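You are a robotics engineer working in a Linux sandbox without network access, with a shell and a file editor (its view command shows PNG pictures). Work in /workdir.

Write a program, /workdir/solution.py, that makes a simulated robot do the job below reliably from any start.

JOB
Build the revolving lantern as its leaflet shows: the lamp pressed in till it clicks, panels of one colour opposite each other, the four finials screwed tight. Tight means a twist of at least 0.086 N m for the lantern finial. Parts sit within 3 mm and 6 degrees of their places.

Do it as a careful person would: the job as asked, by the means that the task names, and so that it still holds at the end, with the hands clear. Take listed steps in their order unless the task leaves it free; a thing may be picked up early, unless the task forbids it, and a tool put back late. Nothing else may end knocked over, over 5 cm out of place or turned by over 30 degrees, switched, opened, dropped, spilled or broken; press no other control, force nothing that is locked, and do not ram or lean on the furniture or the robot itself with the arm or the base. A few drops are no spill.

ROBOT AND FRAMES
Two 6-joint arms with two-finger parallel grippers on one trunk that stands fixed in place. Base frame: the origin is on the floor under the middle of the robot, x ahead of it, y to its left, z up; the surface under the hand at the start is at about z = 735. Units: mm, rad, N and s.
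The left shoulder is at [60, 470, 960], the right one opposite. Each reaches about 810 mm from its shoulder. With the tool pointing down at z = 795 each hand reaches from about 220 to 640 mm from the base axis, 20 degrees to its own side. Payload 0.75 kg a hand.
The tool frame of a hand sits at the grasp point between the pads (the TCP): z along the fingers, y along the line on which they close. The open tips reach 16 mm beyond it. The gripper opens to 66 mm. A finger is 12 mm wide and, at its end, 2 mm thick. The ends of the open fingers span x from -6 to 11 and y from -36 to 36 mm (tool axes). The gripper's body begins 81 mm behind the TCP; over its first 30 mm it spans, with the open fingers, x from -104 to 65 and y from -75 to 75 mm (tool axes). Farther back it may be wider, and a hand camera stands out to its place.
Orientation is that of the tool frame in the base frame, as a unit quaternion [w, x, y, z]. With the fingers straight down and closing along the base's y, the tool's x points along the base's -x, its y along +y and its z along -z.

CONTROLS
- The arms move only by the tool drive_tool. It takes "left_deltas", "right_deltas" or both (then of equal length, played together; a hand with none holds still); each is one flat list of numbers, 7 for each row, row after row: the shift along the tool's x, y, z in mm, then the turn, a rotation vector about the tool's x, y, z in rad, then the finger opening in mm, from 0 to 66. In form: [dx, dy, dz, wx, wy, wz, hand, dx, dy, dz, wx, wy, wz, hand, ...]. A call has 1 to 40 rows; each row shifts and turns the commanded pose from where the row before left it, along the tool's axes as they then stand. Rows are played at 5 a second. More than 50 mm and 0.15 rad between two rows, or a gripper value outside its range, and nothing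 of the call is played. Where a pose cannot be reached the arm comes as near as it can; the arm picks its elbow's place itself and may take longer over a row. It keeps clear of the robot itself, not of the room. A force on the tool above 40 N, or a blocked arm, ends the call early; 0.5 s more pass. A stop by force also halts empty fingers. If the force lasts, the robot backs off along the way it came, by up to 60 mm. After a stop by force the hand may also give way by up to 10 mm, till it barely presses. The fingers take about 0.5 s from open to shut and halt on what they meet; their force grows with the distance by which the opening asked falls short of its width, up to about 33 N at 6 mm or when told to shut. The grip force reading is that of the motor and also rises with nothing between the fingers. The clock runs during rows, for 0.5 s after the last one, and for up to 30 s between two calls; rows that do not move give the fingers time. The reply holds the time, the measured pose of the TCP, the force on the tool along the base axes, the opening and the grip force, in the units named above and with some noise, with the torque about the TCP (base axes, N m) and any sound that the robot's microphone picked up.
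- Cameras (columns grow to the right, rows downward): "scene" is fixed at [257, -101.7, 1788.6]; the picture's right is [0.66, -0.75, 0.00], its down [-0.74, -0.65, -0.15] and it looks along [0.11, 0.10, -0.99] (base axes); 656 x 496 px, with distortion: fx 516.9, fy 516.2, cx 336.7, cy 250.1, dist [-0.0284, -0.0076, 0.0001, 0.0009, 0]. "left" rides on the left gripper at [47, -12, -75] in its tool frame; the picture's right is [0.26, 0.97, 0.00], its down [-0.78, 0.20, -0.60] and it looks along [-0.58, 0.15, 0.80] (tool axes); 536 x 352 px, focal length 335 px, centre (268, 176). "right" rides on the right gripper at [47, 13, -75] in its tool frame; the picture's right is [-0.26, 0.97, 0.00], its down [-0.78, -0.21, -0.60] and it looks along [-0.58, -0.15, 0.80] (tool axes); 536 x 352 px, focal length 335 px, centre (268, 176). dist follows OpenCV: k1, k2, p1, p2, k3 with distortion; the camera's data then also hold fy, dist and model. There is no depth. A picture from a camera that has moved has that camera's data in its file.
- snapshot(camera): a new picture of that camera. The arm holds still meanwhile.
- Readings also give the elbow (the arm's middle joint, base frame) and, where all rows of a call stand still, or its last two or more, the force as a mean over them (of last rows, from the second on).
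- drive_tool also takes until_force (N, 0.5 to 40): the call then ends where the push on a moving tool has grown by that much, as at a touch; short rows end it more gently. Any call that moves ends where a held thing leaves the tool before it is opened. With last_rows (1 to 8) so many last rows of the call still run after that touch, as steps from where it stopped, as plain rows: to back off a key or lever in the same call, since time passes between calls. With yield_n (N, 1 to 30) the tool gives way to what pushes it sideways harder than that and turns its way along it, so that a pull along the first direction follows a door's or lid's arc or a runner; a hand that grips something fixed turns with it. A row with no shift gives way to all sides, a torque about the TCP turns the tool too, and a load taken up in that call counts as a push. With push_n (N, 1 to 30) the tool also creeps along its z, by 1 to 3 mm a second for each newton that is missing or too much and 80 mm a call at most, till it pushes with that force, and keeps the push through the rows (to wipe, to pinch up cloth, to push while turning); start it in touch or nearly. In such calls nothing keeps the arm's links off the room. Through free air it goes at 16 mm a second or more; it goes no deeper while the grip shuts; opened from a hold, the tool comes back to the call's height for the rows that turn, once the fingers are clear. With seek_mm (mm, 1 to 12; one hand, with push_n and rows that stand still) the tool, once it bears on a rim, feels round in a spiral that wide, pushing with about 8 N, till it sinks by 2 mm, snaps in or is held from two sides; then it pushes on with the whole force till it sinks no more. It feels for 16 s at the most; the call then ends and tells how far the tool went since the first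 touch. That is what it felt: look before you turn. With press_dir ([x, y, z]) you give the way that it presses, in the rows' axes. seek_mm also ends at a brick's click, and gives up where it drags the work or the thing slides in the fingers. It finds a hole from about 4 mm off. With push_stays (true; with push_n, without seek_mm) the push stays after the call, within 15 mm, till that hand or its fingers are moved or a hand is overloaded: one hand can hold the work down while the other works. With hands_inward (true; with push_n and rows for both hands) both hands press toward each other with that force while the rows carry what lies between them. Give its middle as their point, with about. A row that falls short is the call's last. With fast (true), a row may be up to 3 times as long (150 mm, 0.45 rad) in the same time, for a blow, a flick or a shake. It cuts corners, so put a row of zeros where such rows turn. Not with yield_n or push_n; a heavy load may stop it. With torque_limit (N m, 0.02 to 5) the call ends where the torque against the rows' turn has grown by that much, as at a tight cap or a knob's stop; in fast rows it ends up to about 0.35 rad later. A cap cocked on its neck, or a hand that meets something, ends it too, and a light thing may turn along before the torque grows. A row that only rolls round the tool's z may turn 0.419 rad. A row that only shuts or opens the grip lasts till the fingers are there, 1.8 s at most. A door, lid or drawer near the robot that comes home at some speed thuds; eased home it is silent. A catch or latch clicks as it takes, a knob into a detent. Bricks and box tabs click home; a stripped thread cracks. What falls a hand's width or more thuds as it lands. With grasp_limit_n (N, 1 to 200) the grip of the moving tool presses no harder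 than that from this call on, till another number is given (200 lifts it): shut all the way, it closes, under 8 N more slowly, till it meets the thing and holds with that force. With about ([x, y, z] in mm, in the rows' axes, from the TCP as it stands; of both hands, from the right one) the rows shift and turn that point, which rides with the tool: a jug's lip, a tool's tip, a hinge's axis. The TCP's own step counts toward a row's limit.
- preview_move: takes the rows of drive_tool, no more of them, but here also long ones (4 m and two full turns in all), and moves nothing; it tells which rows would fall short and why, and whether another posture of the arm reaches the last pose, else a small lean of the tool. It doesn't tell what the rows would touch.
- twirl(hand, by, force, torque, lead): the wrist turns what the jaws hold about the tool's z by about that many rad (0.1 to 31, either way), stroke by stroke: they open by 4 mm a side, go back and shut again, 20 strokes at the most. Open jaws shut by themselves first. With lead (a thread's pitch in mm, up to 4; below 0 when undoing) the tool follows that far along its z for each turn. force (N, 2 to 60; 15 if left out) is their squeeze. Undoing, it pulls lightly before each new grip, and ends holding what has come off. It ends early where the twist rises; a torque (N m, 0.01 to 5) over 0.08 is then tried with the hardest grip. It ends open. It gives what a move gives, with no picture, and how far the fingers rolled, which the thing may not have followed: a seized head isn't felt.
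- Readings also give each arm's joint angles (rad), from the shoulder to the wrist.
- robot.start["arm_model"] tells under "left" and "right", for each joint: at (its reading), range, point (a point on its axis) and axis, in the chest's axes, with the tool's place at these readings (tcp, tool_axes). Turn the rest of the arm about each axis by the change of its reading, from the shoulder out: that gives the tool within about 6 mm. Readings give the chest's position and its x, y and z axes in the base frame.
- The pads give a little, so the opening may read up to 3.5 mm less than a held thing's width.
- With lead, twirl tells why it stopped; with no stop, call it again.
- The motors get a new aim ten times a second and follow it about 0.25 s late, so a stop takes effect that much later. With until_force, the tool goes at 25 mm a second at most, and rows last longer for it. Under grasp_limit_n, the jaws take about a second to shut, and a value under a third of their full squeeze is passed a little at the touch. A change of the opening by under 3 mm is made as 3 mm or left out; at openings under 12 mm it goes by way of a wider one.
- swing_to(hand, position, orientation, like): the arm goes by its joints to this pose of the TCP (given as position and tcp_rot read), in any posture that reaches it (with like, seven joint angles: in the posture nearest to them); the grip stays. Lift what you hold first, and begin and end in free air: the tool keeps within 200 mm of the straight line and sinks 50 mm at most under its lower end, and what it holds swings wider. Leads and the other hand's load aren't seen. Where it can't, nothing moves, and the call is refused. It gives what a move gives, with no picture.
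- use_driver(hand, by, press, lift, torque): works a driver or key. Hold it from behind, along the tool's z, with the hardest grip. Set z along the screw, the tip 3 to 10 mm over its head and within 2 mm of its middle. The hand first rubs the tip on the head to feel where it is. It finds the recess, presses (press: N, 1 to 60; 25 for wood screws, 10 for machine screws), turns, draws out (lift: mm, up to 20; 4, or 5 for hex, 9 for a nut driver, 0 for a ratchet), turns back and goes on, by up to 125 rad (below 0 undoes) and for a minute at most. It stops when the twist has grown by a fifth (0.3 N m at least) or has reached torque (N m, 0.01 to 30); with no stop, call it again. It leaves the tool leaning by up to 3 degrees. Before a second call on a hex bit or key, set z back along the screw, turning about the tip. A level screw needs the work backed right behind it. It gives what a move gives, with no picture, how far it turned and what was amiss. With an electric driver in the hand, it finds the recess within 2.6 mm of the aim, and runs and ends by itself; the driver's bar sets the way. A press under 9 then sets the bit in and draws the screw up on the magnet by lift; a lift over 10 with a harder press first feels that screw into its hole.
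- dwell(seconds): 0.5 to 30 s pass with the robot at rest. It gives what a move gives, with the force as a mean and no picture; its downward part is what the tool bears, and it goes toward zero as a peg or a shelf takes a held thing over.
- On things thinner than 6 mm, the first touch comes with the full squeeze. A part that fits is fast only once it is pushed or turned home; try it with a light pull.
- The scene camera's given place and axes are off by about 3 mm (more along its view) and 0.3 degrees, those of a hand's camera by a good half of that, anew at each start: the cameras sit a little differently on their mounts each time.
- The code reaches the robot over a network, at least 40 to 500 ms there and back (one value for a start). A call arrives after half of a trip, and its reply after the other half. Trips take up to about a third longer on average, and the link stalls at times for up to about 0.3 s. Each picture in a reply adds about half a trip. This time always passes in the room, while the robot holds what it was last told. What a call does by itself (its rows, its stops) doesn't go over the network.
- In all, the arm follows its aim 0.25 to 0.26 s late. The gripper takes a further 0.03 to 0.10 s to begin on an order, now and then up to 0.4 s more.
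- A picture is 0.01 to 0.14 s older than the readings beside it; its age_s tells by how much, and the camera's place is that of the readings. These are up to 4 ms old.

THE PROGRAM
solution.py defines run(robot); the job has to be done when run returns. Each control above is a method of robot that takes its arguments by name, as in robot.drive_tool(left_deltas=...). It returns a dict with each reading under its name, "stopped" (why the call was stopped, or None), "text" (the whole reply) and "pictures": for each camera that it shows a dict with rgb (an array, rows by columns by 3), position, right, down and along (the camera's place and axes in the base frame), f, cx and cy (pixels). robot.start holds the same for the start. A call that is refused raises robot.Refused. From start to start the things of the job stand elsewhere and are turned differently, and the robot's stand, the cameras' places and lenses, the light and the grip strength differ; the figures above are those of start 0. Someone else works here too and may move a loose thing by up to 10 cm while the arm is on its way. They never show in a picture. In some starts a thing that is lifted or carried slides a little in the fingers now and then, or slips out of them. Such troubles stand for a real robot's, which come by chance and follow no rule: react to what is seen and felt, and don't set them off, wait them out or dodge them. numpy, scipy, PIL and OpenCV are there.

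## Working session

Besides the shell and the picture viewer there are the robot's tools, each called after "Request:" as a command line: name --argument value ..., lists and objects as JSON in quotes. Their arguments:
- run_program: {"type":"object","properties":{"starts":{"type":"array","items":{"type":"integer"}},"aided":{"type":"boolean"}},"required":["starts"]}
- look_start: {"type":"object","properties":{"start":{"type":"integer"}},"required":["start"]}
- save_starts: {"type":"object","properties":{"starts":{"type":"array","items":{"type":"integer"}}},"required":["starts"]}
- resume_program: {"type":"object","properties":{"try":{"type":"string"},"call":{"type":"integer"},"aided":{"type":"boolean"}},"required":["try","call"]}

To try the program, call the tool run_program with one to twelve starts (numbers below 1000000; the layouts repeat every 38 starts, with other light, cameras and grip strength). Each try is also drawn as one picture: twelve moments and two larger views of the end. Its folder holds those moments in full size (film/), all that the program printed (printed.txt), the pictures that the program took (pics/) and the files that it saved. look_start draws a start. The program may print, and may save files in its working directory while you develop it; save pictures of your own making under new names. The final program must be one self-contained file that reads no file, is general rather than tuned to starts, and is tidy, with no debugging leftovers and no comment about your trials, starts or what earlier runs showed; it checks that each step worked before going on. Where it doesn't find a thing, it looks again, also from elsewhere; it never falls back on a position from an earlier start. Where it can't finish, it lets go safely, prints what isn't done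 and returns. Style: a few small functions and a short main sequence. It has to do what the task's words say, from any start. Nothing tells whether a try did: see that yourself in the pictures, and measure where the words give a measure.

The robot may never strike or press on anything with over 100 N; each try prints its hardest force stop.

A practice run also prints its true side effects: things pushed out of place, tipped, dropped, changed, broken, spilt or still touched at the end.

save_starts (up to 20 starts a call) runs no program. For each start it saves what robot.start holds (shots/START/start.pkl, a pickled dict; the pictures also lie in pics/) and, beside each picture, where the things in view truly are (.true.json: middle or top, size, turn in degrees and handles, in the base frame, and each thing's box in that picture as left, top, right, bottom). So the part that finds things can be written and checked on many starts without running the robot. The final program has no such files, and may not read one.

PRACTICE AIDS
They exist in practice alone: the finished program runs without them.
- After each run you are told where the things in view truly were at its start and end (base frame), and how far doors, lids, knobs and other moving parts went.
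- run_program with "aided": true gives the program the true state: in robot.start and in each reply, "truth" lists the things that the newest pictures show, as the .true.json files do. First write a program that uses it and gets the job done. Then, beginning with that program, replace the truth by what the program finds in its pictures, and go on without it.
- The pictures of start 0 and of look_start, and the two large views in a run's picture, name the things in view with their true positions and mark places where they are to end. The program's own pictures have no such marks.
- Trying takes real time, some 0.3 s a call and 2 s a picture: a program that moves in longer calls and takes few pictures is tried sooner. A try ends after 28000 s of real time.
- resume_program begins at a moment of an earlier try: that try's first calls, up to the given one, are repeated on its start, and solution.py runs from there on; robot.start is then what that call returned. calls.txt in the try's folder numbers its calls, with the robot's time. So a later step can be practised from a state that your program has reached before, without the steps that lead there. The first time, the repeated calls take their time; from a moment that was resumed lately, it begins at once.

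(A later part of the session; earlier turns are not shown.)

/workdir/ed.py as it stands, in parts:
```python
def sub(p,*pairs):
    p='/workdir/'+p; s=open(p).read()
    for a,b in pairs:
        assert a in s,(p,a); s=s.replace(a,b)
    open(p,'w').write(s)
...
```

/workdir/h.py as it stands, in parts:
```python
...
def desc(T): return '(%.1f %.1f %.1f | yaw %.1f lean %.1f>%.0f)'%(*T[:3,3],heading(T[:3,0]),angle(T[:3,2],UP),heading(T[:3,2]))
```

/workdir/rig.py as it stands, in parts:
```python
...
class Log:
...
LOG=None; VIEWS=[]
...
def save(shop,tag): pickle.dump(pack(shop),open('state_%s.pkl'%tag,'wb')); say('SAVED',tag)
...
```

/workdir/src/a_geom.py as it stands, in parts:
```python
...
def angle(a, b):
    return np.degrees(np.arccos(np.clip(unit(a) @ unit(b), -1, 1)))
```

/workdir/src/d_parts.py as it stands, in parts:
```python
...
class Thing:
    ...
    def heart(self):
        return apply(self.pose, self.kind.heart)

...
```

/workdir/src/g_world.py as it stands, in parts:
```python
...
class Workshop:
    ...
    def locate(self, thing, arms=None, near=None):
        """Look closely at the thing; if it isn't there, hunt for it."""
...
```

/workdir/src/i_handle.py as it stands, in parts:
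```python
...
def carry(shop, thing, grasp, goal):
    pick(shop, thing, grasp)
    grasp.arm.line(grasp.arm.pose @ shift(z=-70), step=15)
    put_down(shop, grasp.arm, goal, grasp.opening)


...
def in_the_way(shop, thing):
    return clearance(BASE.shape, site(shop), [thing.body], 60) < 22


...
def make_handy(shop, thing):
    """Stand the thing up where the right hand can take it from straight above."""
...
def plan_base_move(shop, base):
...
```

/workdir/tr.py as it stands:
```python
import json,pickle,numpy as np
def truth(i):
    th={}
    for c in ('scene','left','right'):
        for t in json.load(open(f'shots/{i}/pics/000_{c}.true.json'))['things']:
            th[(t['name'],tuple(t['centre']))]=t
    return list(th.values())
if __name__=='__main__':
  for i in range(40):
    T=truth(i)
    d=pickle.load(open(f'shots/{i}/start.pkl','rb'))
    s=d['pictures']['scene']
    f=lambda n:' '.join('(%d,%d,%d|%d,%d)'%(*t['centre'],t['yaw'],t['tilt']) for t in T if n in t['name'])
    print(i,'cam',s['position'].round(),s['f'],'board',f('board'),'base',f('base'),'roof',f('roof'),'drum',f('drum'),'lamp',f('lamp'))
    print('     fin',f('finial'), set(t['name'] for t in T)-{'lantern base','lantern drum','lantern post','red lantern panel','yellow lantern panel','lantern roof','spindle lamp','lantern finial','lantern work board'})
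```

```bash
cd /workdir; cat src/h_survey.py src/i_handle.py
```

```text
# ---------------------------------------------------------------- getting to know the place

def find_bench_and_base(shop):
    """Find the racks and the base with the scene camera."""
    for arm in shop.arms:
        arm.follow(joint_path(arm.side, [arm.joints, arm.solve(PARKED[arm.side])]))
    views = [shop.scene_view(), shop.scene_view(shop.robot.start["pictures"]["scene"])]
    hits = [(*search(v, RACKS, RACKS.rests, np.array([370, 40, BOARD_Z]), (110, 130))[0], v) for v in views]
    score, T, view = max(hits, key=lambda hit: hit[0])
    racks = Thing(RACKS, T)
    refine([view], [(racks, pose(racks.heart), (9, 9, 0.3, 0.1, 0.1, 3))], reaches=(3, 2, 2, 1.5))
    shop.bench = Thing(BENCH, racks.pose)
    shop.things = [Thing(POST, racks.pose @ T) for T in POST_HOLDERS]
    shop.things += [Thing(PANEL, racks.pose @ T) for T in PANEL_HOLDERS]
    hits = [search(v, BASE, BASE.rests, np.array([500, -60, BOARD_Z]), (220, 340), shop.known())[0] for v in views]
    shop.things.append(Thing(BASE, max(hits, key=lambda hit: hit[0])[1]))
    return shop.things[-1], views


def varied_viewpoints(shop, arm, point, count):
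    """Postures that look at a point and differ as much as they can."""
    obstacles = shop.obstacles()
    options = [q for d in (230, 340) for q in shop.viewpoints(arm, point, d, (-25, 0, 25))]
    options = [q for q in options if abs(q[3]) < 1.2 and tool_at(arm.side, q)[2, 3] > 870
               and shop.room(arm, q, obstacles, 66) >= 30]
    chosen = [min(options, key=lambda q: np.abs(q[3::2]).sum())]
    while len(chosen) < count:
        chosen.append(max(options, key=lambda q: min(np.linalg.norm((q - c) * (1, 1, 1, 1, 1, 0.5)) for c in chosen)))
    return sorted(chosen, key=lambda q: q[5])


def sight_base(arm, base):
    """One measurement for the calibration, or None."""
    view = arm.view()
    rests = [turn("z", heading(base.pose[:3, 0]) + a) for a in range(-12, 13, 3)]
    seen = Thing(BASE, search(view, BASE, rests, base.pose[:3, 3], 70)[0][1])
    found, weights = refine([view], [(seen, pose(seen.pose[:3, 3]), (30, 30, 30, 8, 8, 8))],
                            reaches=(9, 8, 7, 6, 5, 4, 4, 3, 3, 2, 2, 1.5, 1.5, 1.5))
    spread = np.linalg.inv(weights) + np.diag([0.2] * 3 + [0.002] * 3) ** 2
    whiten = np.linalg.cholesky(np.linalg.inv(spread)).T
    return (arm, arm.read, inv(view.camera) @ seen.pose, view.camera, whiten) if found[0] > 0.4 else None


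def fit_arms(shop, sightings, rough):
    """Set the joints' offsets and the cameras' mounts that explain the sightings. Gives the base's pose and the misses."""
    spread = np.r_[10, 10, 0.5, np.radians([0.1, 0.1, 2]),
                   np.tile(np.r_[np.radians([1.5, 1, 1, 3, 3, 3]), 2, 2, 2, np.radians([0.2] * 3)], 2)]

    def misses(x):
        x = x * spread
        for arm, values in zip(shop.arms, x[6:].reshape(2, 12)):
            arm.offsets, arm.mount = values[:6], nudged(MOUNT[arm.side], values[6:])
        return np.array([whiten @ gap(camera @ seen, camera @ inv(tool_at(arm.side, read + arm.offsets) @ arm.mount)
                                      @ nudged(rough, x[:6])) for arm, read, seen, camera, whiten in sightings])

    x = least_squares(lambda x: np.r_[misses(x).ravel(), x], np.zeros(30), loss="soft_l1", f_scale=2.5).x
    return nudged(rough, x[:6] * spread[:6]), np.linalg.norm(misses(x), axis=1)


def calibrate(shop, base):
    """Learn from views of the base where the hands truly are. Gives whether the views agreed."""
    rough, sightings = base.pose, []
    for arm in shop.arms:
        for q in varied_viewpoints(shop, arm, base.heart, 6):
            shop.travel(arm, tool_at(arm.side, q), rest=1)
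            sightings += filter(None, [sight_base(arm, base)])
            if sightings:
                base.pose, misses = fit_arms(shop, sightings, rough)
        shop.park(arm)
    good = [sum(s[0] is arm and miss < 7 for s, miss in zip(sightings, misses)) for arm in shop.arms] if sightings else [0]
    if min(good) < 5:
        return False
    shop.scene_shift += base.pose[:3, 3] - rough[:3, 3]
    for thing in shop.resting(base) + [shop.bench]:
        thing.pose = pose(base.pose[:3, 3] - rough[:3, 3]) @ thing.pose
    return True


def find_loose_parts(shop):
    wanted = [ROOF, DRUM, LAMP] + [FINIAL] * 4
    for view, centre, span in shop.wide_views():
        for kind in dict.fromkeys(wanted):
            for T in list(shop.candidates(view, Thing(kind, None), centre, span)):
                thing = Thing(kind, T)
                if kind in wanted and clearance(*thing.body, [t.body for t in shop.things]) > -1 \
                        and all(np.linalg.norm(t.heart - thing.heart) > 22 for t in shop.things):
                    shop.things.append(thing)
                    wanted.remove(kind)
        if not wanted:
            return
    raise Trouble("not found: " + ", ".join(kind.name for kind in wanted))


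# ---------------------------------------------------------------- taking things up and putting them down

@dataclass
class Grasp:
    arm: Arm
    tool: np.ndarray
    grip: np.ndarray
    width: float
    opening: int


def pinches(thing):
    """(point, bearing of the fingers' faces or None for any, width, cost) for the places to pinch a thing."""
    kind, along = thing.kind, thing.pose[:3, 2]
    if kind is BASE:
        walls = [thing.pose @ turn("z", a) for a in (0, 90, 180, 270)]
        return [(apply(T, (s, 50, 22)), heading(T[:3, 0]), kind.width, abs(s) / 30) for T in walls for s in (0, -18, 18)]
    if thing.upright:
        return [(thing.heart, None, kind.width, 0)]
    places = [(0, kind.width)] + [(-12, 28), (9, 28), (26, 18), (47, 3), (63, 9)] * (kind is LAMP)
    return [(thing.heart + s * along, heading(along), width, abs(s) / 15) for s, width in places]


def strain(q):
    """How awkward a posture is."""
    return abs(q[3]) / 3 + abs(q[5]) / 12 + max(0, 0.4 - q[4]) * 3


def postures(thing, arm, tilts, skews, rolls):
    """(cost, pinch frame, the same without its skew, width, opening) for ways to take the thing, plainest first."""
    options = []
    for point, facing, width, cost in pinches(thing):
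        ways = [(b, 0) for b in range(0, 360, 15)] if facing is None else \
            itertools.product((facing, facing + 180), skews)
        for (bearing, skew), tilt, roll in itertools.product(ways, tilts, rolls):
            frame = pointing(point, bearing + skew, tilt, roll)
            q = arm.solve(frame @ shift(z=-10))
            if q is not None:
                options.append((cost + abs(skew) / 20 + abs(tilt) / 45 + abs(roll) / 12 + strain(q), frame,
                                pointing(point, bearing, tilt, roll), width, min(66, round(width + 13 + abs(skew) / 5))))
    return sorted(options, key=lambda o: o[0])


def grasps(shop, thing, arm, tilts, skews=(0,), rolls=(0,), obstacles=None):
    """The grasps that the arm can reach by a free approach, the plainest first."""
    obstacles = obstacles or shop.obstacles(thing)
    for _, frame, straight, width, opening in postures(thing, arm, tilts, skews, rolls):
        tips = apply(frame, box(6.3, opening / 2 + 2.2, (16, 16)))
        short = (shop.top_at(tips) + 2 - tips[:, 2]).max() / -frame[2, 2]
        for back in (max(short, 6), 13) if short < 13 else ():
            if fits(arm, [frame @ shift(z=-back - d) for d in (0, 23, 46, 70)], opening, obstacles, thing):
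                yield Grasp(arm, frame @ shift(z=-back), inv(straight @ shift(z=-back)) @ thing.pose, width, opening)
                break


def fits(arm, poses, opening, obstacles, thing=None):
    """Whether the arm reaches each pose with its gripper clear; only its tips may come close to a top or the thing."""
    gripper = gripper_shape(arm.side, opening)
    return all(arm.solve(T, 0.01) is not None for T in poses) and all(
        clearance(gripper, T, obstacles[2:], 5) > 4 and clearance(gripper, T, obstacles[:2], 5) > 1.2
        and (thing is None or clearance(gripper, T, [thing.body], 5) > 1) for T in poses)


def site(shop):
    """Where the lantern is built: on the board, close to the right arm and in view of the left."""
    y = max(BOARD[0, 1] + 78, -215 - shop.bench.pose[1, 3])
    return pose(apply(shop.bench.pose, (max(BOARD[0, 0] + 78, 335 - shop.bench.pose[0, 3]), y, 0)),
                shop.bench.pose[:3, :3])


def landings(shop, thing, grasp, attitude):
    """(cost, pose) for the free, level places where the grasp can set the thing down, the handiest first."""
    arm, kind, obstacles, options = grasp.arm, thing.kind, shop.obstacles(thing), []
    spots = apply(shop.bench.pose, [(x, y, 0) for x in range(-50, 300, 25) for y in range(-720, 120, 25)])
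    spots[:, 2] = shop.top_at(spots)
    around = obstacles[2:] + [(BASE.shape, site(shop))] * (arm is shop.right)
    for shape, at in around:
        spots = spots[shape.depth(apply(inv(at), spots + 8 * UP)) > 38]
    outward = (spots - SHOULDER["right"]) * (1, 1, 0)
    far = np.linalg.norm(outward, axis=1)
    for yaw in range(0, 360, 15):
        T = turn("z", yaw) @ attitude
        T = shift(*-apply(T, kind.heart)[:2], -apply(T, kind.shape.corners)[:, 2].min()) @ T
        foot = spots[:, None] + apply(T, kind.shape.corners[::5]) + unit(apply(T, kind.shape.corners[::5])) * 12
        level = (np.ptp(shop.top_at(foot), axis=1) == 0) & (apply(inv(shop.bench.pose), foot)[..., 0].min(1) > -76)
        wrist = apply(T @ inv(grasp.grip), (0, 0, -HAND)) + spots - SHOULDER[arm.side]
        cost = np.abs(far - 370) / 70 + np.abs(spots[:, 1] + 480) / 200
        if T[2, 2] < 0.5:
            cost += np.abs(unit(outward) @ T[:3, 2] - np.where(far < 440, 1, -1))
        options += [(c, pose(s) @ T) for c, s, w in zip(cost[level], spots[level], wrist[level]) if w @ w < 592 ** 2]
    for cost, T in sorted(options, key=lambda o: o[0]):
        tool = T @ inv(grasp.grip)
        q = arm.solve(tool, 0.02)
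        way = [tool, shift(z=45) @ tool, tool @ shift(z=-35), tool @ shift(z=-70)]
        if q is not None and strain(q) < 0.9 and clearance(kind.shape, T, around) > 26 \
                and clearance(kind.shape, shift(z=12) @ T, obstacles[1:2]) > 11 and fits(arm, way, grasp.opening, obstacles):
            yield cost, T


def raising_grasps(shop, thing, obstacles=None):
    """Grasps of a lying thing at half a right angle, from its top end, so that it can be set on its foot."""
    for grasp in grasps(shop, thing, shop.right, (45, -45), obstacles=obstacles):
        if abs(angle(grasp.tool[:3, 2], -thing.pose[:3, 2]) - 45) < 9 and grasp.width == thing.kind.width:
            yield grasp


def plan_standing_up(shop, thing):
    for grasp in raising_grasps(shop, thing):
        for _, goal in landings(shop, thing, grasp, np.eye(4)):
            return grasp, goal
    return None


def plan_fetching(shop, thing):
    """Any grasp, and a place from which the right arm gets on better."""
    skews = (0, 10, -10, 20, -20, 32, -32, 45, -45) + ((60, -60, 75, -75, 90) if thing.kind is FINIAL else ())
    attitude, obstacles = np.eye(4) if thing.upright else turn("y", 90), shop.obstacles(thing)
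    for arm in (shop.right, shop.left):
        ways = grasps(shop, thing, arm, (0, 15, -15, 30, -30, 45, -45, 53, -52, 60), skews, (0, 12, -12, 24, -24))
        for grasp in itertools.islice(ways, 20):
            for _, goal in itertools.islice(landings(shop, thing, grasp, attitude), 12):
                there = Thing(thing.kind, goal)
                if arm is shop.right and not there.upright:
                    onward = raising_grasps(shop, there, obstacles)
                else:
                    onward = grasps(shop, there, shop.right, (0, 20, -20) if arm is shop.left else (0,), obstacles=obstacles)
                if any(onward):
                    return grasp, goal
    raise Trouble(f"no way to take the {thing.kind.name}")


def close_on(arm, thing, width):
    arm.set_opening(0, grasp_limit_n=thing.kind.squeeze)
    return max(width - 6, 0.4) < arm.width < width + 9


def pick(shop, thing, grasp):
    arm, before = grasp.arm, grasp.tool @ shift(z=-70)
    shop.travel(arm, before, grasp.opening)
    try:
        arm.line(grasp.tool @ shift(z=-12))
        arm.line(grasp.tool, step=6)
        arm.settle(grasp.tool, 1.3, 2)
        if not close_on(arm, thing, grasp.width):
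            raise Trouble(f"the fingers missed the {thing.kind.name}")
    except Trouble:
        arm.set_opening(grasp.opening)
        arm.line(before)
        raise
    slip = inv(arm.pose) @ grasp.tool[:, 3]
    arm.held, arm.grip = thing, shift(slip[0], 0, slip[2]) @ grasp.grip


def let_go(arm, opening, back=70):
    arm.held = None
    arm.set_opening(opening)
    arm.line(arm.pose @ shift(z=-back))


def put_down(shop, arm, T, opening):
    tool = T @ inv(arm.grip)
    shop.travel(arm, shift(z=45) @ tool)
    arm.line(shift(z=8) @ tool)
    arm.line(shift(z=-0.5) @ tool, step=4, trust=0)
    thing = arm.held
    let_go(arm, opening)
    thing.pose = T


def carry(shop, thing, grasp, goal):
    pick(shop, thing, grasp)
    grasp.arm.line(grasp.arm.pose @ shift(z=-70), step=15)
    put_down(shop, grasp.arm, goal, grasp.opening)


def plumb_grasp(shop, thing):
    return next(grasps(shop, thing, shop.right, (0,)), None) if thing.upright else None


def in_the_way(shop, thing):
    return clearance(BASE.shape, site(shop), [thing.body], 60) < 22


def next_move(shop, thing):
    """The carry that brings the thing closer to standing within the right arm's reach; None once it does."""
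    if thing.upright:
        handy = angle(thing.pose[:3, 2], UP) < 4 and plumb_grasp(shop, thing) and not in_the_way(shop, thing)
        return None if handy else plan_fetching(shop, thing)
    return plan_standing_up(shop, thing) or plan_fetching(shop, thing)


def make_handy(shop, thing):
    """Stand the thing up where the right hand can take it from straight above."""
    for _ in range(6):
        shop.locate(thing)
        move = next_move(shop, thing)
        if move is None:
            return
        carry(shop, thing, *move)
    raise Trouble(f"the {thing.kind.name} didn't come to stand")


def plan_base_move(shop, base):
    for grasp in grasps(shop, base, shop.right, (0, 15, 30, -15, 45, -30), (0, 15, -15, 30, -30)):
        for yaw in sorted(range(0, 360, 90), key=lambda a: abs(wrap(a - heading(base.pose[:3, 0])))):
            goal = site(shop) @ turn("z", yaw)
            way = [shift(z=up) @ goal @ inv(grasp.grip) for up in (0, 45)]
            if fits(shop.right, way, grasp.opening, shop.obstacles(base)):
                return grasp, goal
    raise Trouble("no way to take the base")
```

```bash
cd /workdir; cat h.py rig.py ed.py solution.py t3.py
```

```text
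import sys,pickle,glob,json,time,os
sys.path.insert(0,'/workdir')
for _f in sorted(glob.glob('/workdir/src/*.py')): exec(compile(open(_f).read(),_f,'exec'))
np.set_printoptions(precision=2,suppress=True,linewidth=170)
from mont import mont
def draw(view,things,s=2,gamma=.8,roi=None,around=(),col=(0,255,0),blind=False):
    im=(view.layers['light'][...,::-1]/255.)**(2*gamma)*255
    if blind: im[view.blind]*=[1.8,1,1]
    im=cv2.resize(im.clip(0,255).astype(np.uint8),None,fx=s,fy=s,interpolation=cv2.INTER_CUBIC)
    for t in things:
        i=showing(view,t,[o.body for o in things if o is not t]+list(around))
        if len(i):
          for u in view.project(apply(t.pose,t.kind.shape.points[i])):
            x,y=np.round((u+.5)*s-.5).astype(int); im[y:y+1+(s>2),x:x+1+(s>2)]=col
    if roi: x,y,w,h=[int(a*s) for a in roi]; im=im[max(y,0):y+h,max(x,0):x+w]
    return im
def desc(T): return '(%.1f %.1f %.1f | yaw %.1f lean %.1f>%.0f)'%(*T[:3,3],heading(T[:3,0]),angle(T[:3,2],UP),heading(T[:3,2]))
"""dev harness: logging robot, state save/restore"""
import sys; sys.path.insert(0,'/workdir')
import h
from h import *
class Log:
    def __init__(s,robot): s.r=robot; s.start=robot.start; s.Refused=robot.Refused; s.n=0; s.t=robot.start.get('time_s',0); s.npic=0; s.truth=None
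    def __getattr__(s,name):
        def call(**k):
            r=getattr(s.r,name)(**k); s.n+=1; s.t=r.get('time_s',s.t)
            if r.get('truth'): s.truth=r['truth']
            extra={a:b for a,b in r.items() if not a.startswith(('left_','right_','chest')) and a not in('text','pictures','time_s','truth') and b}
            if extra: print('   [%d %.0fs] %s %s'%(s.n,s.t,name,extra))
            open('replies.txt','a').write('#%d %s %s\n%s\n'%(s.n,name,{a:(b if 'deltas' not in a else len(b)//7) for a,b in k.items()},r['text']))
            return r
        return call
LOG=None; VIEWS=[]
def say(*a): print('[%d %.0fs]'%(LOG.n,LOG.t),*a,flush=True)
_vi=View.__init__
def _init(self,picture,camera):
    _vi(self,picture,camera); self.picture=picture; self.no=len(VIEWS); VIEWS.append(0)
View.__init__=_init
def pack(shop): return dict(things=[(t.kind.name,t.pose,{k:v for k,v in vars(t).items() if k not in('kind','pose')}) for t in shop.things],bench=None if shop.bench is None else shop.bench.pose,shift=shop.scene_shift,
    arms=[dict(offsets=a.offsets,mount=a.mount,opening=a.opening,held=shop.things.index(a.held) if a.held else None,grip=a.grip,aim=a.aim,read=a.read,width=a.width) for a in shop.arms])
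KINDS={k.name:k for k in (BASE,ROOF,DRUM,LAMP,FINIAL,POST,PANEL,BENCH,RACKS)}
def unpack(shop,d):
    shop.things=[Thing(KINDS[n],T) for n,T,_ in d['things']]; shop.bench=Thing(BENCH,d['bench']); shop.scene_shift=d['shift']
    for t,e in zip(shop.things,d['things']): vars(t).update(e[2])
    for a,e in zip(shop.arms,d['arms']): vars(a).update(e); a.held=None if e['held'] is None else shop.things[e['held']]
def save(shop,tag): pickle.dump(pack(shop),open('state_%s.pkl'%tag,'wb')); say('SAVED',tag)
SHOP=[None]
def keep(view,tag,things=(),around=()):
    if LOG is None: return
    name='v%03d_%s'%(view.no,tag); cv2.imwrite(name+'.jpg',draw(view,list(things),2,around=around,blind=False))
    pickle.dump(dict(picture=view.picture,camera=view.camera,blind=np.packbits(view.blind),state=pack(SHOP[0]),things=[(t.kind.name,t.pose) for t in things]),open(name+'.pkl','wb'))
def loadview(f):
    d=pickle.load(open(f,'rb')); v=View(d['picture'],d['camera']); v.blind=np.unpackbits(d['blind'])[:v.blind.size].reshape(v.blind.shape)>0; return v,d
_refine=h.refine
def refine_(views,free,around=(),**k):
    before=[t.pose for t,_,_ in free]; r=_refine(views,free,around,**k)
    if LOG:
        for v in views: keep(v,free[0][0].kind.name.replace(' ',''),[t for t,_,_ in free],around)
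        say('  fit v%s'%[v.no for v in views],'; '.join('%s %.2f %s d%s'%(t.kind.name,q,desc(t.pose),(inv(F)[:3,:3]@(t.heart-apply(b,t.kind.heart))).round(1)) for (t,F,_),q,b in zip(free,r[0],before)))
    return r
h.refine=refine_
_search=h.search
def search_(view,kind,*a,**k):
    r=_search(view,kind,*a,**k)
    if LOG:
        say('  search v%d'%view.no,kind.name,' '.join('%.2f'%s for s,_ in r[:4]),desc(r[0][1]))
        if r[0][0]<.55 or view.size[0]>600: keep(view,'s'+kind.name,[Thing(kind,r[0][1])])
    return r
h.search=search_
def begin(robot,state=None):
    global LOG
    LOG=Log(robot); shop=Workshop(LOG); SHOP[0]=shop
    if state: unpack(shop,pickle.load(open(glob.glob('/workdir/runs/%03d_*/state_%s.pkl'%state)[0],'rb')))
    return shop
def of(shop,kind): return [t for t in shop.things if t.kind is kind]
def sub(p,*pairs):
    p='/workdir/'+p; s=open(p).read()
    for a,b in pairs:
        assert a in s,(p,a); s=s.replace(a,b)
    open(p,'w').write(s)
def cut(p,a,b,new):
    p='/workdir/'+p; s=open(p).read(); i=s.index(a); j=s.index(b,i) if b else len(s)
    open(p,'w').write(s[:i]+new+s[j:])
import sys; sys.path.insert(0,'/workdir')
from rig import *
def run(robot):
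    shop=begin(robot)
    f=h.fit_arms
    def fa(*a):
        r=f(*a); say('cal',desc(r[0]),r[1].round(1)); return r
    h.fit_arms=fa
    base,views=find_bench_and_base(shop)
    say(calibrate(shop,base),shop.scene_shift)
    for a in shop.arms: say(np.degrees(a.offsets),gap(MOUNT[a.side],a.mount)*[1,1,1,57,57,57])
    find_loose_parts(shop)
    for t in shop.things[8:]: say(t.kind.name,t.heart,desc(t.pose))
    save(shop,'survey')
from h import *
from tr import truth
class R:
    start=pickle.load(open('shots/0/start.pkl','rb'))
def world(i):
    shop=Workshop(R); TT=truth(i)
    P=sorted([t['centre'] for t in TT if 'post' in t['name']],key=lambda c:c[1]); Q=sorted([t['centre'] for t in TT if 'panel' in t['name']])
    yaw=np.median([t['yaw'] for t in TT if 'panel' in t['name']])+90
    B=shift(Q[-1][0],Q[-1][1],744)@turn('z',yaw)@shift(-246.5,-90.2); shop.bench=Thing(BENCH,B)
    shop.things=[Thing(POST,B@T) for T in POST_HOLDERS]+[Thing(PANEL,B@T) for T in PANEL_HOLDERS]
    for k in (BASE,ROOF,DRUM,LAMP,FINIAL):
        for t in TT:
            if t['name'].endswith(k.name):
                tilt=t['tilt'] if t['tilt']>45 else 0
                T=pose(t['centre'])@turn('z',t['yaw'])@turn('y',90 if 70<tilt<100 else tilt)@pose(-k.shape.middle); th=Thing(k,T)
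                th.pose=shift(z=shop.top_at(apply(T,k.shape.corners)).max()-apply(T,k.shape.corners)[:,2].min())@T; shop.things.append(th)
    return shop
def handy(shop,t):
    o=t.kind.name[0]
    try:
        for n in range(5):
            m=next_move(shop,t)
            if m is None: break
            o+=' %s%d'%(m[0].arm.side[0].upper(),angle(m[0].tool[:3,2],-UP)+.5)+('w%d'%m[0].width if m[0].width!=t.kind.width else ''); t.pose=m[1]
        else: o+=' LOOP'
    except Trouble as e: o+=' FAIL'
    return o
if __name__=='__main__':
  for i in list(map(int,sys.argv[1:])) or range(38):
    shop=world(i); out=[]; t0=time.time(); base=shop.things[8]
    loose=sorted(shop.things[9:],key=lambda t:np.linalg.norm(t.heart-SHOULDER['right']))
    first=[t for t in loose if in_the_way(shop,t)]
    out+=[handy(shop,t) for t in first]
    try: g,base.pose=plan_base_move(shop,base); out.append('BASE %d'%angle(g.tool[:3,2],-UP))
    except Trouble: out.append('BASE FAIL')
    out+=[handy(shop,t) for t in loose if t not in first]
    print(i,'|'.join(out),'%.0fs'%(time.time()-t0),flush=True)
```

View /workdir/start0/pics/000_scene.png

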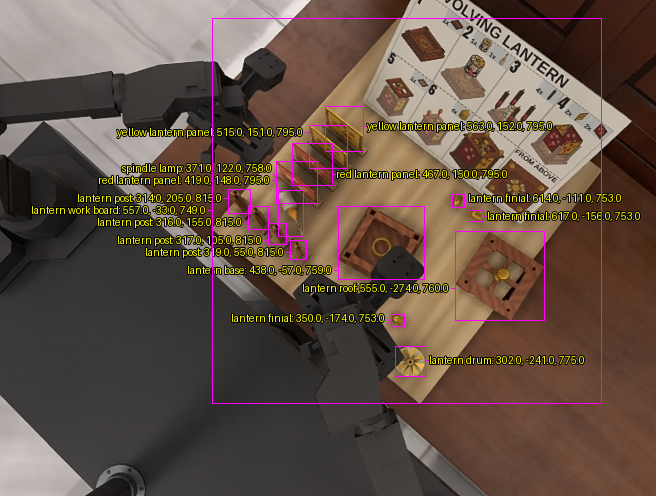

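```bash
cd /workdir; ls runs/011_start3 | head -80; tail -30 runs/011_start3/printed.txt; cat runs/011_start3/calls.txt | tail -8; cat tr.py mont.py crop.py; ls v | head -50
```

```text
calls.txt
film
film.png
pics
printed.txt
replies.txt
solution.py
state_survey.pkl
v000_racks.jpg
v000_racks.pkl
v000_sbase.jpg
v000_sbase.pkl
v000_sracks.jpg
v000_sracks.pkl
v001_sbase.jpg
v001_sbase.pkl
v001_sracks.jpg
v001_sracks.pkl
v002_base.jpg
v002_base.pkl
v003_base.jpg
v003_base.pkl
v004_base.jpg
v004_base.pkl
v005_base.jpg
v005_base.pkl
v006_base.jpg
v006_base.pkl
v007_base.jpg
v007_base.pkl
v008_base.jpg
v008_base.pkl
v009_base.jpg
v009_base.pkl
v010_base.jpg
v010_base.pkl
v010_sbase.jpg
v010_sbase.pkl
v011_base.jpg
v011_base.pkl
v012_base.jpg
v012_base.pkl
v013_base.jpg
v013_base.pkl
v014_sdrum.jpg
v014_sdrum.pkl
v014_sfinial.jpg
v014_sfinial.pkl
v014_slamp.jpg
v014_slamp.pkl
v014_sroof.jpg
v014_sroof.pkl
[23 49s] cal (504.3 -112.4 744.0 | yaw 4.0 lean 0.1>-148) [0.7 2.  1.6 1.  0.9 1.  0.5 0.7 1.1]
   [24 52s] drive_tool {"right joints allow a turn about the tool's z of": [3.142, -2.967]}
[25 52s]   search v11 base 0.79 0.39 0.38 0.37 (503.2 -111.3 744.0 | yaw 4.0 lean 0.0>0)
[25 52s]   fit v[11] base 0.90 (503.8 -110.4 743.9 | yaw 4.2 lean 0.7>-118) d[ 0.4  0.7 -0.1]
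[25 52s] cal (504.0 -112.7 744.0 | yaw 4.0 lean 0.0>-163) [0.7 2.  1.6 1.  0.9 1.1 0.8 1.3 1.5 1. ]
   [26 56s] drive_tool {"right joints allow a turn about the tool's z of": [1.92, -4.014]}
[27 56s]   search v12 base 0.78 0.44 0.42 0.41 (502.9 -112.7 744.0 | yaw 4.0 lean 0.0>0)
[27 56s]   fit v[12] base 0.94 (503.3 -113.0 744.1 | yaw 4.0 lean 0.4>124) d[ 0.3 -0.2  0.1]
[27 56s] cal (504.1 -112.7 744.1 | yaw 3.9 lean 0.1>163) [0.7 2.  1.6 1.  0.9 1.1 0.9 1.7 1.3 1.1 1.3]
   [28 62s] drive_tool {"right joints allow a turn about the tool's z of": [0.524, -5.585]}
[29 62s]   search v13 base 0.77 0.35 0.34 0.34 (504.1 -112.7 744.1 | yaw 3.9 lean 0.0>0)
[29 62s]   fit v[13] base 0.90 (504.1 -113.1 744.4 | yaw 3.8 lean 0.6>75) d[ 0.  -0.2  0.3]
[29 62s] cal (504.1 -112.6 744.1 | yaw 3.9 lean 0.1>147) [0.6 2.  1.7 1.1 1.  1.1 1.  1.7 1.3 1.  1.3 1.5]
   [30 67s] drive_tool {"right joints allow a turn about the tool's z of": [2.967, -2.967]}
[30 67s] True [-4.72 11.57  0.1 ]
[30 67s] [ 1.37 -0.52  0.55 -2.23  1.28 -0.1 ] [ 3.83  0.72 -0.85  0.16 -0.14 -0.01]
[30 67s] [-0.61  0.03 -0.4   3.14  0.1   1.14] [-1.29  0.12 -2.03  0.09  0.1   0.  ]
[31 67s]   search v14 roof 0.74 0.38 0.36 0.35 (590.1 -295.7 744.0 | yaw 36.0 lean 0.0>0)
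[31 67s]   search v14 drum 0.49 0.42 0.33 0.33 (312.6 -117.3 744.0 | yaw 0.0 lean 0.0>0)
[31 67s]   search v14 lamp 0.64 0.36 0.34 0.33 (451.0 -21.0 758.0 | yaw -152.0 lean 90.0>-152)
[31 67s]   search v14 finial 0.84 0.82 0.82 0.78 (333.1 -4.7 753.0 | yaw 165.0 lean 90.0>165)
[31 67s] base [ 504.12 -112.63  766.1 ] (504.1 -112.6 744.1 | yaw 3.9 lean 0.1>147)
[31 67s] roof [ 590.13 -295.67  769.  ] (590.1 -295.7 744.0 | yaw 36.0 lean 0.0>0)
[31 67s] drum [ 312.61 -117.27  790.  ] (312.6 -117.3 744.0 | yaw 0.0 lean 0.0>0)
[31 67s] lamp [431.54 -31.37 758.  ] (451.0 -21.0 758.0 | yaw -152.0 lean 90.0>-152)
[31 67s] finial [325.82  -2.73 753.  ] (333.1 -4.7 753.0 | yaw 165.0 lean 90.0>165)
[31 67s] finial [ 334.63 -297.87  753.  ] (334.6 -290.4 753.0 | yaw -90.0 lean 90.0>-90)
[31 67s] finial [427.14  69.95 755.68] (427.1 64.0 760.3 | yaw -90.0 lean 128.0>90)
[31 67s] finial [ 438.62 -356.69  744.  ] (443.9 -362.0 744.0 | yaw 135.0 lean 90.0>135)
[31 67s] SAVED survey
24 52.2 s drive_tool
25 52.3 s snapshot
26 55.7 s drive_tool
27 55.8 s snapshot
28 61.7 s drive_tool
29 61.7 s snapshot
30 67.1 s drive_tool
31 67.2 s snapshot
import json,pickle,numpy as np
def truth(i):
    th={}
    for c in ('scene','left','right'):
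        for t in json.load(open(f'shots/{i}/pics/000_{c}.true.json'))['things']:
            th[(t['name'],tuple(t['centre']))]=t
    return list(th.values())
if __name__=='__main__':
  for i in range(40):
    T=truth(i)
    d=pickle.load(open(f'shots/{i}/start.pkl','rb'))
    s=d['pictures']['scene']
    f=lambda n:' '.join('(%d,%d,%d|%d,%d)'%(*t['centre'],t['yaw'],t['tilt']) for t in T if n in t['name'])
    print(i,'cam',s['position'].round(),s['f'],'board',f('board'),'base',f('base'),'roof',f('roof'),'drum',f('drum'),'lamp',f('lamp'))
    print('     fin',f('finial'), set(t['name'] for t in T)-{'lantern base','lantern drum','lantern post','red lantern panel','yellow lantern panel','lantern roof','spindle lamp','lantern finial','lantern work board'})
import sys,cv2,numpy as np
def mont(files,out,cols=3,scale=1.0,label=True):
    ims=[]
    for f in files:
        im=cv2.imread(f) if isinstance(f,str) else f.copy()
        if scale!=1: im=cv2.resize(im,None,fx=scale,fy=scale,interpolation=cv2.INTER_CUBIC if scale>1 else cv2.INTER_AREA)
        if label and isinstance(f,str): cv2.putText(im,f.split('/')[-1][:-4],(3,14),0,.5,(0,255,0),1)
        ims.append(im)
    H=max(i.shape[0] for i in ims); W=max(i.shape[1] for i in ims)
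    ims=[np.pad(i,((0,H-i.shape[0]),(0,W-i.shape[1]),(0,0))) for i in ims]
    cols=min(cols,len(ims))
    while len(ims)%cols: ims.append(np.zeros_like(ims[0]))
    cv2.imwrite(out,np.vstack([np.hstack(ims[i:i+cols]) for i in range(0,len(ims),cols)]))
if __name__=='__main__':
    mont(sys.argv[3:],'v/a.png',int(sys.argv[1]),float(sys.argv[2]))
import sys,cv2,numpy as np
from mont import mont
def crop(f,x,y,w,h,s,gamma=0.7,grid=True):
    im=cv2.imread(f) if isinstance(f,str) else f
    im=im[y:y+h,x:x+w]
    im=(255*(im/255.)**gamma).astype(np.uint8)
    im=cv2.resize(im,None,fx=s,fy=s,interpolation=cv2.INTER_CUBIC)
    if grid:
        for u in range((x//20+1)*20,x+w,20): cv2.line(im,(int((u-x+.5)*s),0),(int((u-x+.5)*s),6),(0,255,0)); cv2.putText(im,str(u),(int((u-x)*s)-8,17),0,.35,(0,255,0))
        for v in range((y//20+1)*20,y+h,20): cv2.line(im,(0,int((v-y+.5)*s)),(6,int((v-y+.5)*s)),(0,255,0)); cv2.putText(im,str(v),(8,int((v-y)*s)+5),0,.35,(0,255,0))
    return im
a.png
b.png
m0.png
m1.png
m2.png
m3.png
```

```bash
cd /workdir; python - <<'E'
from ed import *
sub('rig.py',("if not a.startswith(('left_','right_','chest'))","if not a.startswith(('left','right','chest'))"),
("print('   [%d %.0fs] %s %s'%(s.n,s.t,name,extra))","say('  >>',name,extra)"),
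("def say(*a): print('[%d %.0fs]'%(LOG.n,LOG.t),*a,flush=True)","def say(*a): print('[%d %.0fs]'%(LOG.n,LOG.t),*a,file=open('log.txt','a'))"),
("def begin(robot,state=None):\n    global LOG\n    LOG=Log(robot);","def begin(robot,state=None,n=0):\n    global LOG\n    LOG=Log(robot); LOG.n=n;"))
open('rig.py','a').write('''
import functools,traceback
def brief(x):
    if isinstance(x,Thing): return x.kind.name+str(x.heart.round(0))
    if isinstance(x,Arm): return x.side
    if isinstance(x,Grasp): return 'G(%s %s tilt%.0f w%.0f)'%(x.arm.side,x.tool[:3,3].round(1),angle(x.tool[:3,2],-UP),x.width)
    if isinstance(x,np.ndarray) and x.shape==(4,4): return desc(x)
    if isinstance(x,(tuple,list)) and len(x)<6: return '('+', '.join(map(brief,x))+')'
    if isinstance(x,Workshop): return ''
    return str(x)[:60]
def trace(*names):
    for name in names:
        def w(f,name=name):
            @functools.wraps(f)
            def g(*a,**k):
                say('>',name,*map(brief,a),*['%s=%s'%(n,brief(v)) for n,v in k.items()]); t0=time.process_time()
                try: r=f(*a,**k)
                except Trouble as e: say('!',name,e); raise
                say('<',name,brief(r),*['%s w%.1f f%.0f'%(x.side,x.width,x.reply[x.side+'_gripper_force']) for x in a if isinstance(x,Arm)],'cpu%.0f'%(time.process_time()-t0)); return r
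            return g
        setattr(h,name,w(getattr(h,name)))
''')
E
cat > solution.py <<'E'
import sys; sys.path.insert(0,'/workdir')
from rig import *
def run(robot):
    shop=begin(robot,(11,'survey'),31)
    trace('pick','close_on','put_down','next_move','plan_base_move','make_handy')
    base=shop.things[8]
    loose=sorted(shop.things[9:],key=lambda t:np.linalg.norm(t.heart-SHOULDER['right']))
    first=[t for t in loose if in_the_way(shop,t)]
    for t in first: h.make_handy(shop,t)
    save(shop,'clear')
    shop.locate(base,[shop.right])
    h.carry(shop,base,*h.plan_base_move(shop,base))
    shop.locate(base,[shop.right])
    save(shop,'base')
    for t in loose:
        if t not in first:
            try: h.make_handy(shop,t)
            except Trouble as e: say('TROUBLE',e)
    save(shop,'handy')
E
```

```text
(no output)
```

Request:
resume_program --try "011_start3" --call 31

```text
start 3: the program ran to its end; ended at 349 s after 143 calls; force stops 0; side effects: none; picture: runs/012_start3/film.png
truly, at the start (base frame, mm): lantern base middle [504.0, -116.0, 759.0], turned 3.0 degrees; lantern drum middle [311.0, -127.0, 775.0], turned -42.0 degrees; lantern post middle [355.0, 194.0, 815.0], turned -90.0 degrees; lantern post middle [355.0, 144.0, 815.0], turned -90.0 degrees; lantern post middle [355.0, 94.0, 815.0], turned -90.0 degrees; lantern post middle [356.0, 44.0, 815.0], turned -90.0 degrees; red lantern panel middle [458.0, 135.0, 795.0], turned -90.0 degrees; yellow lantern panel middle [554.0, 136.0, 795.0], turned -90.0 degrees; red lantern panel middle [506.0, 136.0, 795.0], turned -90.0 degrees; yellow lantern panel middle [602.0, 136.0, 795.0], turned -90.0 degrees; lantern roof middle [590.0, -302.0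, 760.0], turned 37.0 degrees; spindle lamp middle [405.0, -53.0, 758.0], turned -150.0 degrees; lantern finial middle [319.0, -9.0, 753.0], turned 115.0 degrees; lantern finial middle [425.0, 64.0, 753.0], turned 127.0 degrees; lantern finial middle [334.0, -309.0, 753.0], turned -89.0 degrees; lantern finial middle [435.0, -360.0, 744.0], turned -146.0 degrees
truly, at the end (base frame, mm): lantern base middle [363.0, -219.0, 759.0], turned 0.0 degrees; lantern drum middle [432.0, -547.0, 766.0], turned -44.0 degrees; lantern post middle [355.0, 194.0, 815.0], turned -90.0 degrees; lantern post middle [355.0, 144.0, 815.0], turned -90.0 degrees; lantern post middle [355.0, 94.0, 815.0], turned -90.0 degrees; lantern post middle [356.0, 44.0, 815.0], turned -90.0 degrees; red lantern panel middle [458.0, 135.0, 795.0], turned -90.0 degrees; yellow lantern panel middle [554.0, 136.0, 795.0], turned -90.0 degrees; red lantern panel middle [506.0, 136.0, 795.0], turned -90.0 degrees; yellow lantern panel middle [602.0, 136.0, 795.0], turned -90.0 degrees; lantern roof middle [590.0, -302.0, 760.0], turned 37.0 degrees; lantern finial middle [408.0, -371.0, 747.0], turned -97.0 degrees; lantern finial middle [481.0, -474.0, 747.0], turned -32.0 degrees; lantern finial middle [433.0, -473.0, 747.0], turned -135.0 degrees; lantern work board middle [592.0, -49.0, 749.0], turned -90.0 degrees
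```

```bash
cd /workdir; grep -v search runs/012_start3/log.txt | cut -c1-200
```

```text
[31 67s] > make_handy  finial[ 335. -299.  753.]
[33 70s]   fit v[0] finial 0.83 (333.7 -294.6 753.7 | yaw -38.7 lean 88.4>-86) d[-0.3 -0.1  0.9]
[33 70s] > next_move  finial[ 334. -304.  754.]
[33 70s] < next_move (G(right [ 334.9 -311.4  761.8] tilt45 w18), (433.2 -469.1 735.0 | yaw 45.0 lean 0.0>0)) cpu0
[33 70s] > pick  finial[ 334. -304.  754.] G(right [ 334.9 -311.4  761.8] tilt45 w18)
[37 78s] > close_on right finial[ 334. -304.  754.] 18.2
[38 79s] < close_on True right w18.0 f33 cpu0
[38 79s] < pick None cpu0
[39 81s] > put_down  right (433.2 -469.1 735.0 | yaw 45.0 lean 0.0>0) 31
[44 90s] < put_down None right w31.0 f0 cpu0
[46 96s]   fit v[1] finial 0.76 (434.1 -468.5 734.9 | yaw 0.3 lean 0.6>-14) d[ 0.   0.1 -0.1]
[46 96s] > next_move  finial[ 434. -468.  744.]
[46 96s] < next_move None cpu0
[46 96s] < make_handy None cpu1
[46 96s] > make_handy  drum[ 313. -117.  790.]
[48 99s]   fit v[2] drum 0.87 (310.3 -124.2 744.3 | yaw 1.1 lean 1.0>40) d[ 0.3 -0.4  0.3]
[48 99s] > next_move  drum[ 311. -124.  790.]
[48 99s] < next_move (G(right [ 310.9 -123.7  796.3] tilt0 w54), (433.4 -544.1 735.0 | yaw 0.0 lean 0.0>0)) cpu0
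[48 99s] > pick  drum[ 311. -124.  790.] G(right [ 310.9 -123.7  796.3] tilt0 w54)
[51 107s] > close_on right drum[ 311. -124.  790.] 54
[52 109s] < close_on True right w51.1 f7 cpu0
[52 109s] < pick None cpu0
[53 110s] > put_down  right (433.4 -544.1 735.0 | yaw 0.0 lean 0.0>0) 66
[58 118s] < put_down None right w65.9 f0 cpu0
[60 120s]   fit v[3] drum 0.86 (435.5 -544.1 736.1 | yaw -0.2 lean 0.5>155) d[ 0.4 -0.5  1.1]
[60 120s] > next_move  drum[ 435. -544.  782.]
[60 120s] < next_move None cpu0
[60 120s] < make_handy None cpu1
[60 120s] SAVED clear
[62 124s]   fit v[4] base 0.91 (504.0 -112.8 744.1 | yaw 3.8 lean 0.3>85) d[-0.1 -0.   0.1]
[62 124s] > plan_base_move  base[ 504. -113.  766.]
[62 124s] < plan_base_move (G(right [ 507.4 -162.6  779.3] tilt0 w14), (361.8 -215.0 744.1 | yaw 0.1 lean 0.0>-171)) cpu0
[62 124s] > pick  base[ 504. -113.  766.] G(right [ 507.4 -162.6  779.3] tilt0 w14)
[65 132s] > close_on right base[ 504. -113.  766.] 14
[66 133s] < close_on True right w13.7 f34 cpu0
[66 133s] < pick None cpu0
[67 135s] > put_down  right (361.8 -215.0 744.1 | yaw 0.1 lean 0.0>-171) 27
[72 141s] < put_down None right w26.6 f0 cpu0
[74 144s]   fit v[5] base 0.90 (363.5 -215.9 744.3 | yaw 0.0 lean 0.4>95) d[0.1 0.1 0.3]
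[74 144s] SAVED base
[74 144s] > make_handy  finial[ 438. -356.  744.]
[76 147s]   fit v[6] finial 0.81 (441.7 -367.0 745.4 | yaw 124.0 lean 89.6>121) d[0.  0.1 1.5]
[76 147s] > next_move  finial[ 437. -359.  745.]
[76 147s] < next_move (G(right [ 438.3 -361.2  754.1] tilt15 w18), (424.4 -416.7 744.3 | yaw -15.0 lean 90.0>-15)) cpu8
[76 147s] > pick  finial[ 437. -359.  745.] G(right [ 438.3 -361.2  754.1] tilt15 w18)
[79 159s] > close_on right finial[ 437. -359.  745.] 18.2
[80 160s] < close_on True right w17.6 f33 cpu0
[80 160s] < pick None cpu0
[81 162s] > put_down  right (424.4 -416.7 744.3 | yaw -15.0 lean 90.0>-15) 31
[87 178s] < put_down None right w30.6 f0 cpu0
[89 179s]   fit v[7] finial 0.89 (422.8 -416.3 745.2 | yaw -23.0 lean 89.9>-15) d[ 0.2 -0.4  1.2]
[89 179s] > next_move  finial[ 432. -419.  745.]
[89 179s] < next_move (G(right [ 438.8 -420.4  752.8] tilt45 w18), (433.1 -419.1 735.0 | yaw 150.0 lean 0.0>0)) cpu0
[89 179s] > pick  finial[ 432. -419.  745.] G(right [ 438.8 -420.4  752.8] tilt45 w18)
[93 189s] > close_on right finial[ 432. -419.  745.] 18.2
[94 190s] < close_on True right w17.6 f33 cpu0
[94 190s] < pick None cpu0
[95 191s] > put_down  right (433.1 -419.1 735.0 | yaw 150.0 lean 0.0>0) 31
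[100 201s] < put_down None right w30.6 f0 cpu0
[102 207s]   fit v[8] finial 0.77 (432.2 -421.2 734.4 | yaw -6.5 lean 0.7>143) d[ 0.4 -0.2 -0.6]
[102 207s] > next_move  finial[ 432. -421.  743.]
[102 207s] < next_move None cpu0
[102 207s] < make_handy None cpu10
[102 207s] > make_handy  finial[324.  -2. 753.]
[104 211s]   fit v[9] finial 0.92 (331.9 -6.0 751.9 | yaw 35.7 lean 90.1>161) d[ 0.4  0.2 -1.1]
[104 211s] > next_move  finial[323.  -3. 752.]
[104 211s] < next_move (G(right [320.6  -2.1 763.1] tilt15 w18), (399.3 -366.8 744.3 | yaw -15.0 lean 90.0>-15)) cpu0
[104 211s] > pick  finial[323.  -3. 752.] G(right [320.6  -2.1 763.1] tilt15 w18)
[107 218s] > close_on right finial[323.  -3. 752.] 18.2
[108 220s] < close_on True right w16.9 f33 cpu0
[108 220s] < pick None cpu0
[109 221s] > put_down  right (399.3 -366.8 744.3 | yaw -15.0 lean 90.0>-15) 31
[114 232s] < put_down None right w31.0 f0 cpu0
[116 233s]   fit v[10] finial 0.70 (399.4 -367.4 745.2 | yaw -9.5 lean 89.3>-15) d[-0.4  0.3  1.3]
[116 233s] > next_move  finial[ 408. -370.  745.]
[116 233s] < next_move (G(right [ 415.3 -371.6  752.8] tilt45 w18), (408.0 -369.1 735.0 | yaw 60.0 lean 0.0>0)) cpu0
[116 233s] > pick  finial[ 408. -370.  745.] G(right [ 415.3 -371.6  752.8] tilt45 w18)
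[119 237s] > close_on right finial[ 408. -370.  745.] 18.2
[120 239s] < close_on True right w17.6 f33 cpu0
[120 239s] < pick None cpu0
[121 240s] > put_down  right (408.0 -369.1 735.0 | yaw 60.0 lean 0.0>0) 31
[126 250s] < put_down None right w30.6 f0 cpu0
[128 256s]   fit v[11] finial 0.80 (408.8 -367.0 734.5 | yaw 0.2 lean 0.9>-63) d[-0.   0.2 -0.5]
[128 256s] > next_move  finial[ 409. -367.  744.]
[128 256s] < next_move None cpu0
[128 256s] < make_handy None cpu2
[128 256s] > make_handy  roof[ 590. -296.  769.]
[130 259s]   fit v[12] roof 0.92 (590.6 -297.5 745.6 | yaw 37.0 lean 0.1>38) d[-0.3 -0.2  1.6]
[130 259s] > next_move  roof[ 591. -298.  771.]
[130 259s] < next_move None cpu0
[130 259s] < make_handy None cpu0
[130 259s] > make_handy  lamp[432. -31. 758.]
[132 262s]   fit v[13] lamp 0.81 (449.3 -30.0 756.7 | yaw 24.7 lean 90.2>-154) d[-0.1 -0.8 -1.3]
[132 262s] > next_move  lamp[430. -40. 757.]
[132 262s] < next_move (G(right [425.  -41.9 761.8] tilt45 w28), (383.2 -469.2 735.0 | yaw 60.0 lean 0.0>0)) cpu0
[132 262s] > pick  lamp[430. -40. 757.] G(right [425.  -41.9 761.8] tilt45 w28)
[135 268s] > close_on right lamp[430. -40. 757.] 28
[136 269s] < close_on True right w26.3 f33 cpu0
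[136 269s] < pick None cpu0
[137 270s] > put_down  right (383.2 -469.2 735.0 | yaw 60.0 lean 0.0>0) 41
[142 281s] < put_down None right w41.4 f0 cpu0
[144 286s]   fit v[14] lamp 0.67 (382.5 -468.8 735.5 | yaw 1.8 lean 0.1>-1) d[-0.7  0.4  0.5]
[144 286s] > next_move  lamp[ 383. -469.  758.]
[144 286s] < next_move None cpu0
[144 286s] < make_handy None cpu1
[144 286s] > make_handy  finial[427.  71. 755.]
[146 291s]   fit v[15] finial 0.75 (434.7 60.3 752.6 | yaw 130.9 lean 89.5>134) d[ 0.   0.1 -0.3]
[146 291s] > next_move  finial[428.  67. 753.]
[146 291s] < next_move (G(right [429.7  61.  763. ] tilt30 w18), (379.0 -611.4 744.3 | yaw -60.0 lean 90.0>-60)) cpu0
[146 291s] > pick  finial[428.  67. 753.] G(right [429.7  61.  763. ] tilt30 w18)
[152 303s] > close_on right finial[428.  67. 753.] 18.2
[153 304s] < close_on True right w16.6 f32 cpu0
[153 304s] < pick None cpu0
[154 306s] > put_down  right (379.0 -611.4 744.3 | yaw -60.0 lean 90.0>-60) 38
[159 317s] < put_down None right w37.8 f0 cpu0
[161 322s]   fit v[16] finial 0.84 (380.4 -618.1 745.3 | yaw -68.4 lean 89.7>-58) d[ 0.3 -0.1  1.4]
[161 322s] > next_move  finial[ 385. -626.  745.]
[161 322s] < next_move (G(right [ 389.1 -631.9  752.8] tilt45 w18), (483.2 -469.0 735.0 | yaw 120.0 lean 0.0>0)) cpu0
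[161 322s] > pick  finial[ 385. -626.  745.] G(right [ 389.1 -631.9  752.8] tilt45 w18)
[165 330s] > close_on right finial[ 385. -626.  745.] 18.2
[166 331s] < close_on True right w17.6 f33 cpu0
[166 331s] < pick None cpu0
[167 332s] > put_down  right (483.2 -469.0 735.0 | yaw 120.0 lean 0.0>0) 31
[172 344s] < put_down None right w30.6 f0 cpu0
[174 349s]   fit v[17] finial 0.77 (482.3 -471.3 734.9 | yaw 2.3 lean 1.0>139) d[-0.1  0.1 -0.1]
[174 349s] > next_move  finial[ 482. -471.  744.]
[174 349s] < next_move None cpu0
[174 349s] < make_handy None cpu2
[174 349s] SAVED handy
```

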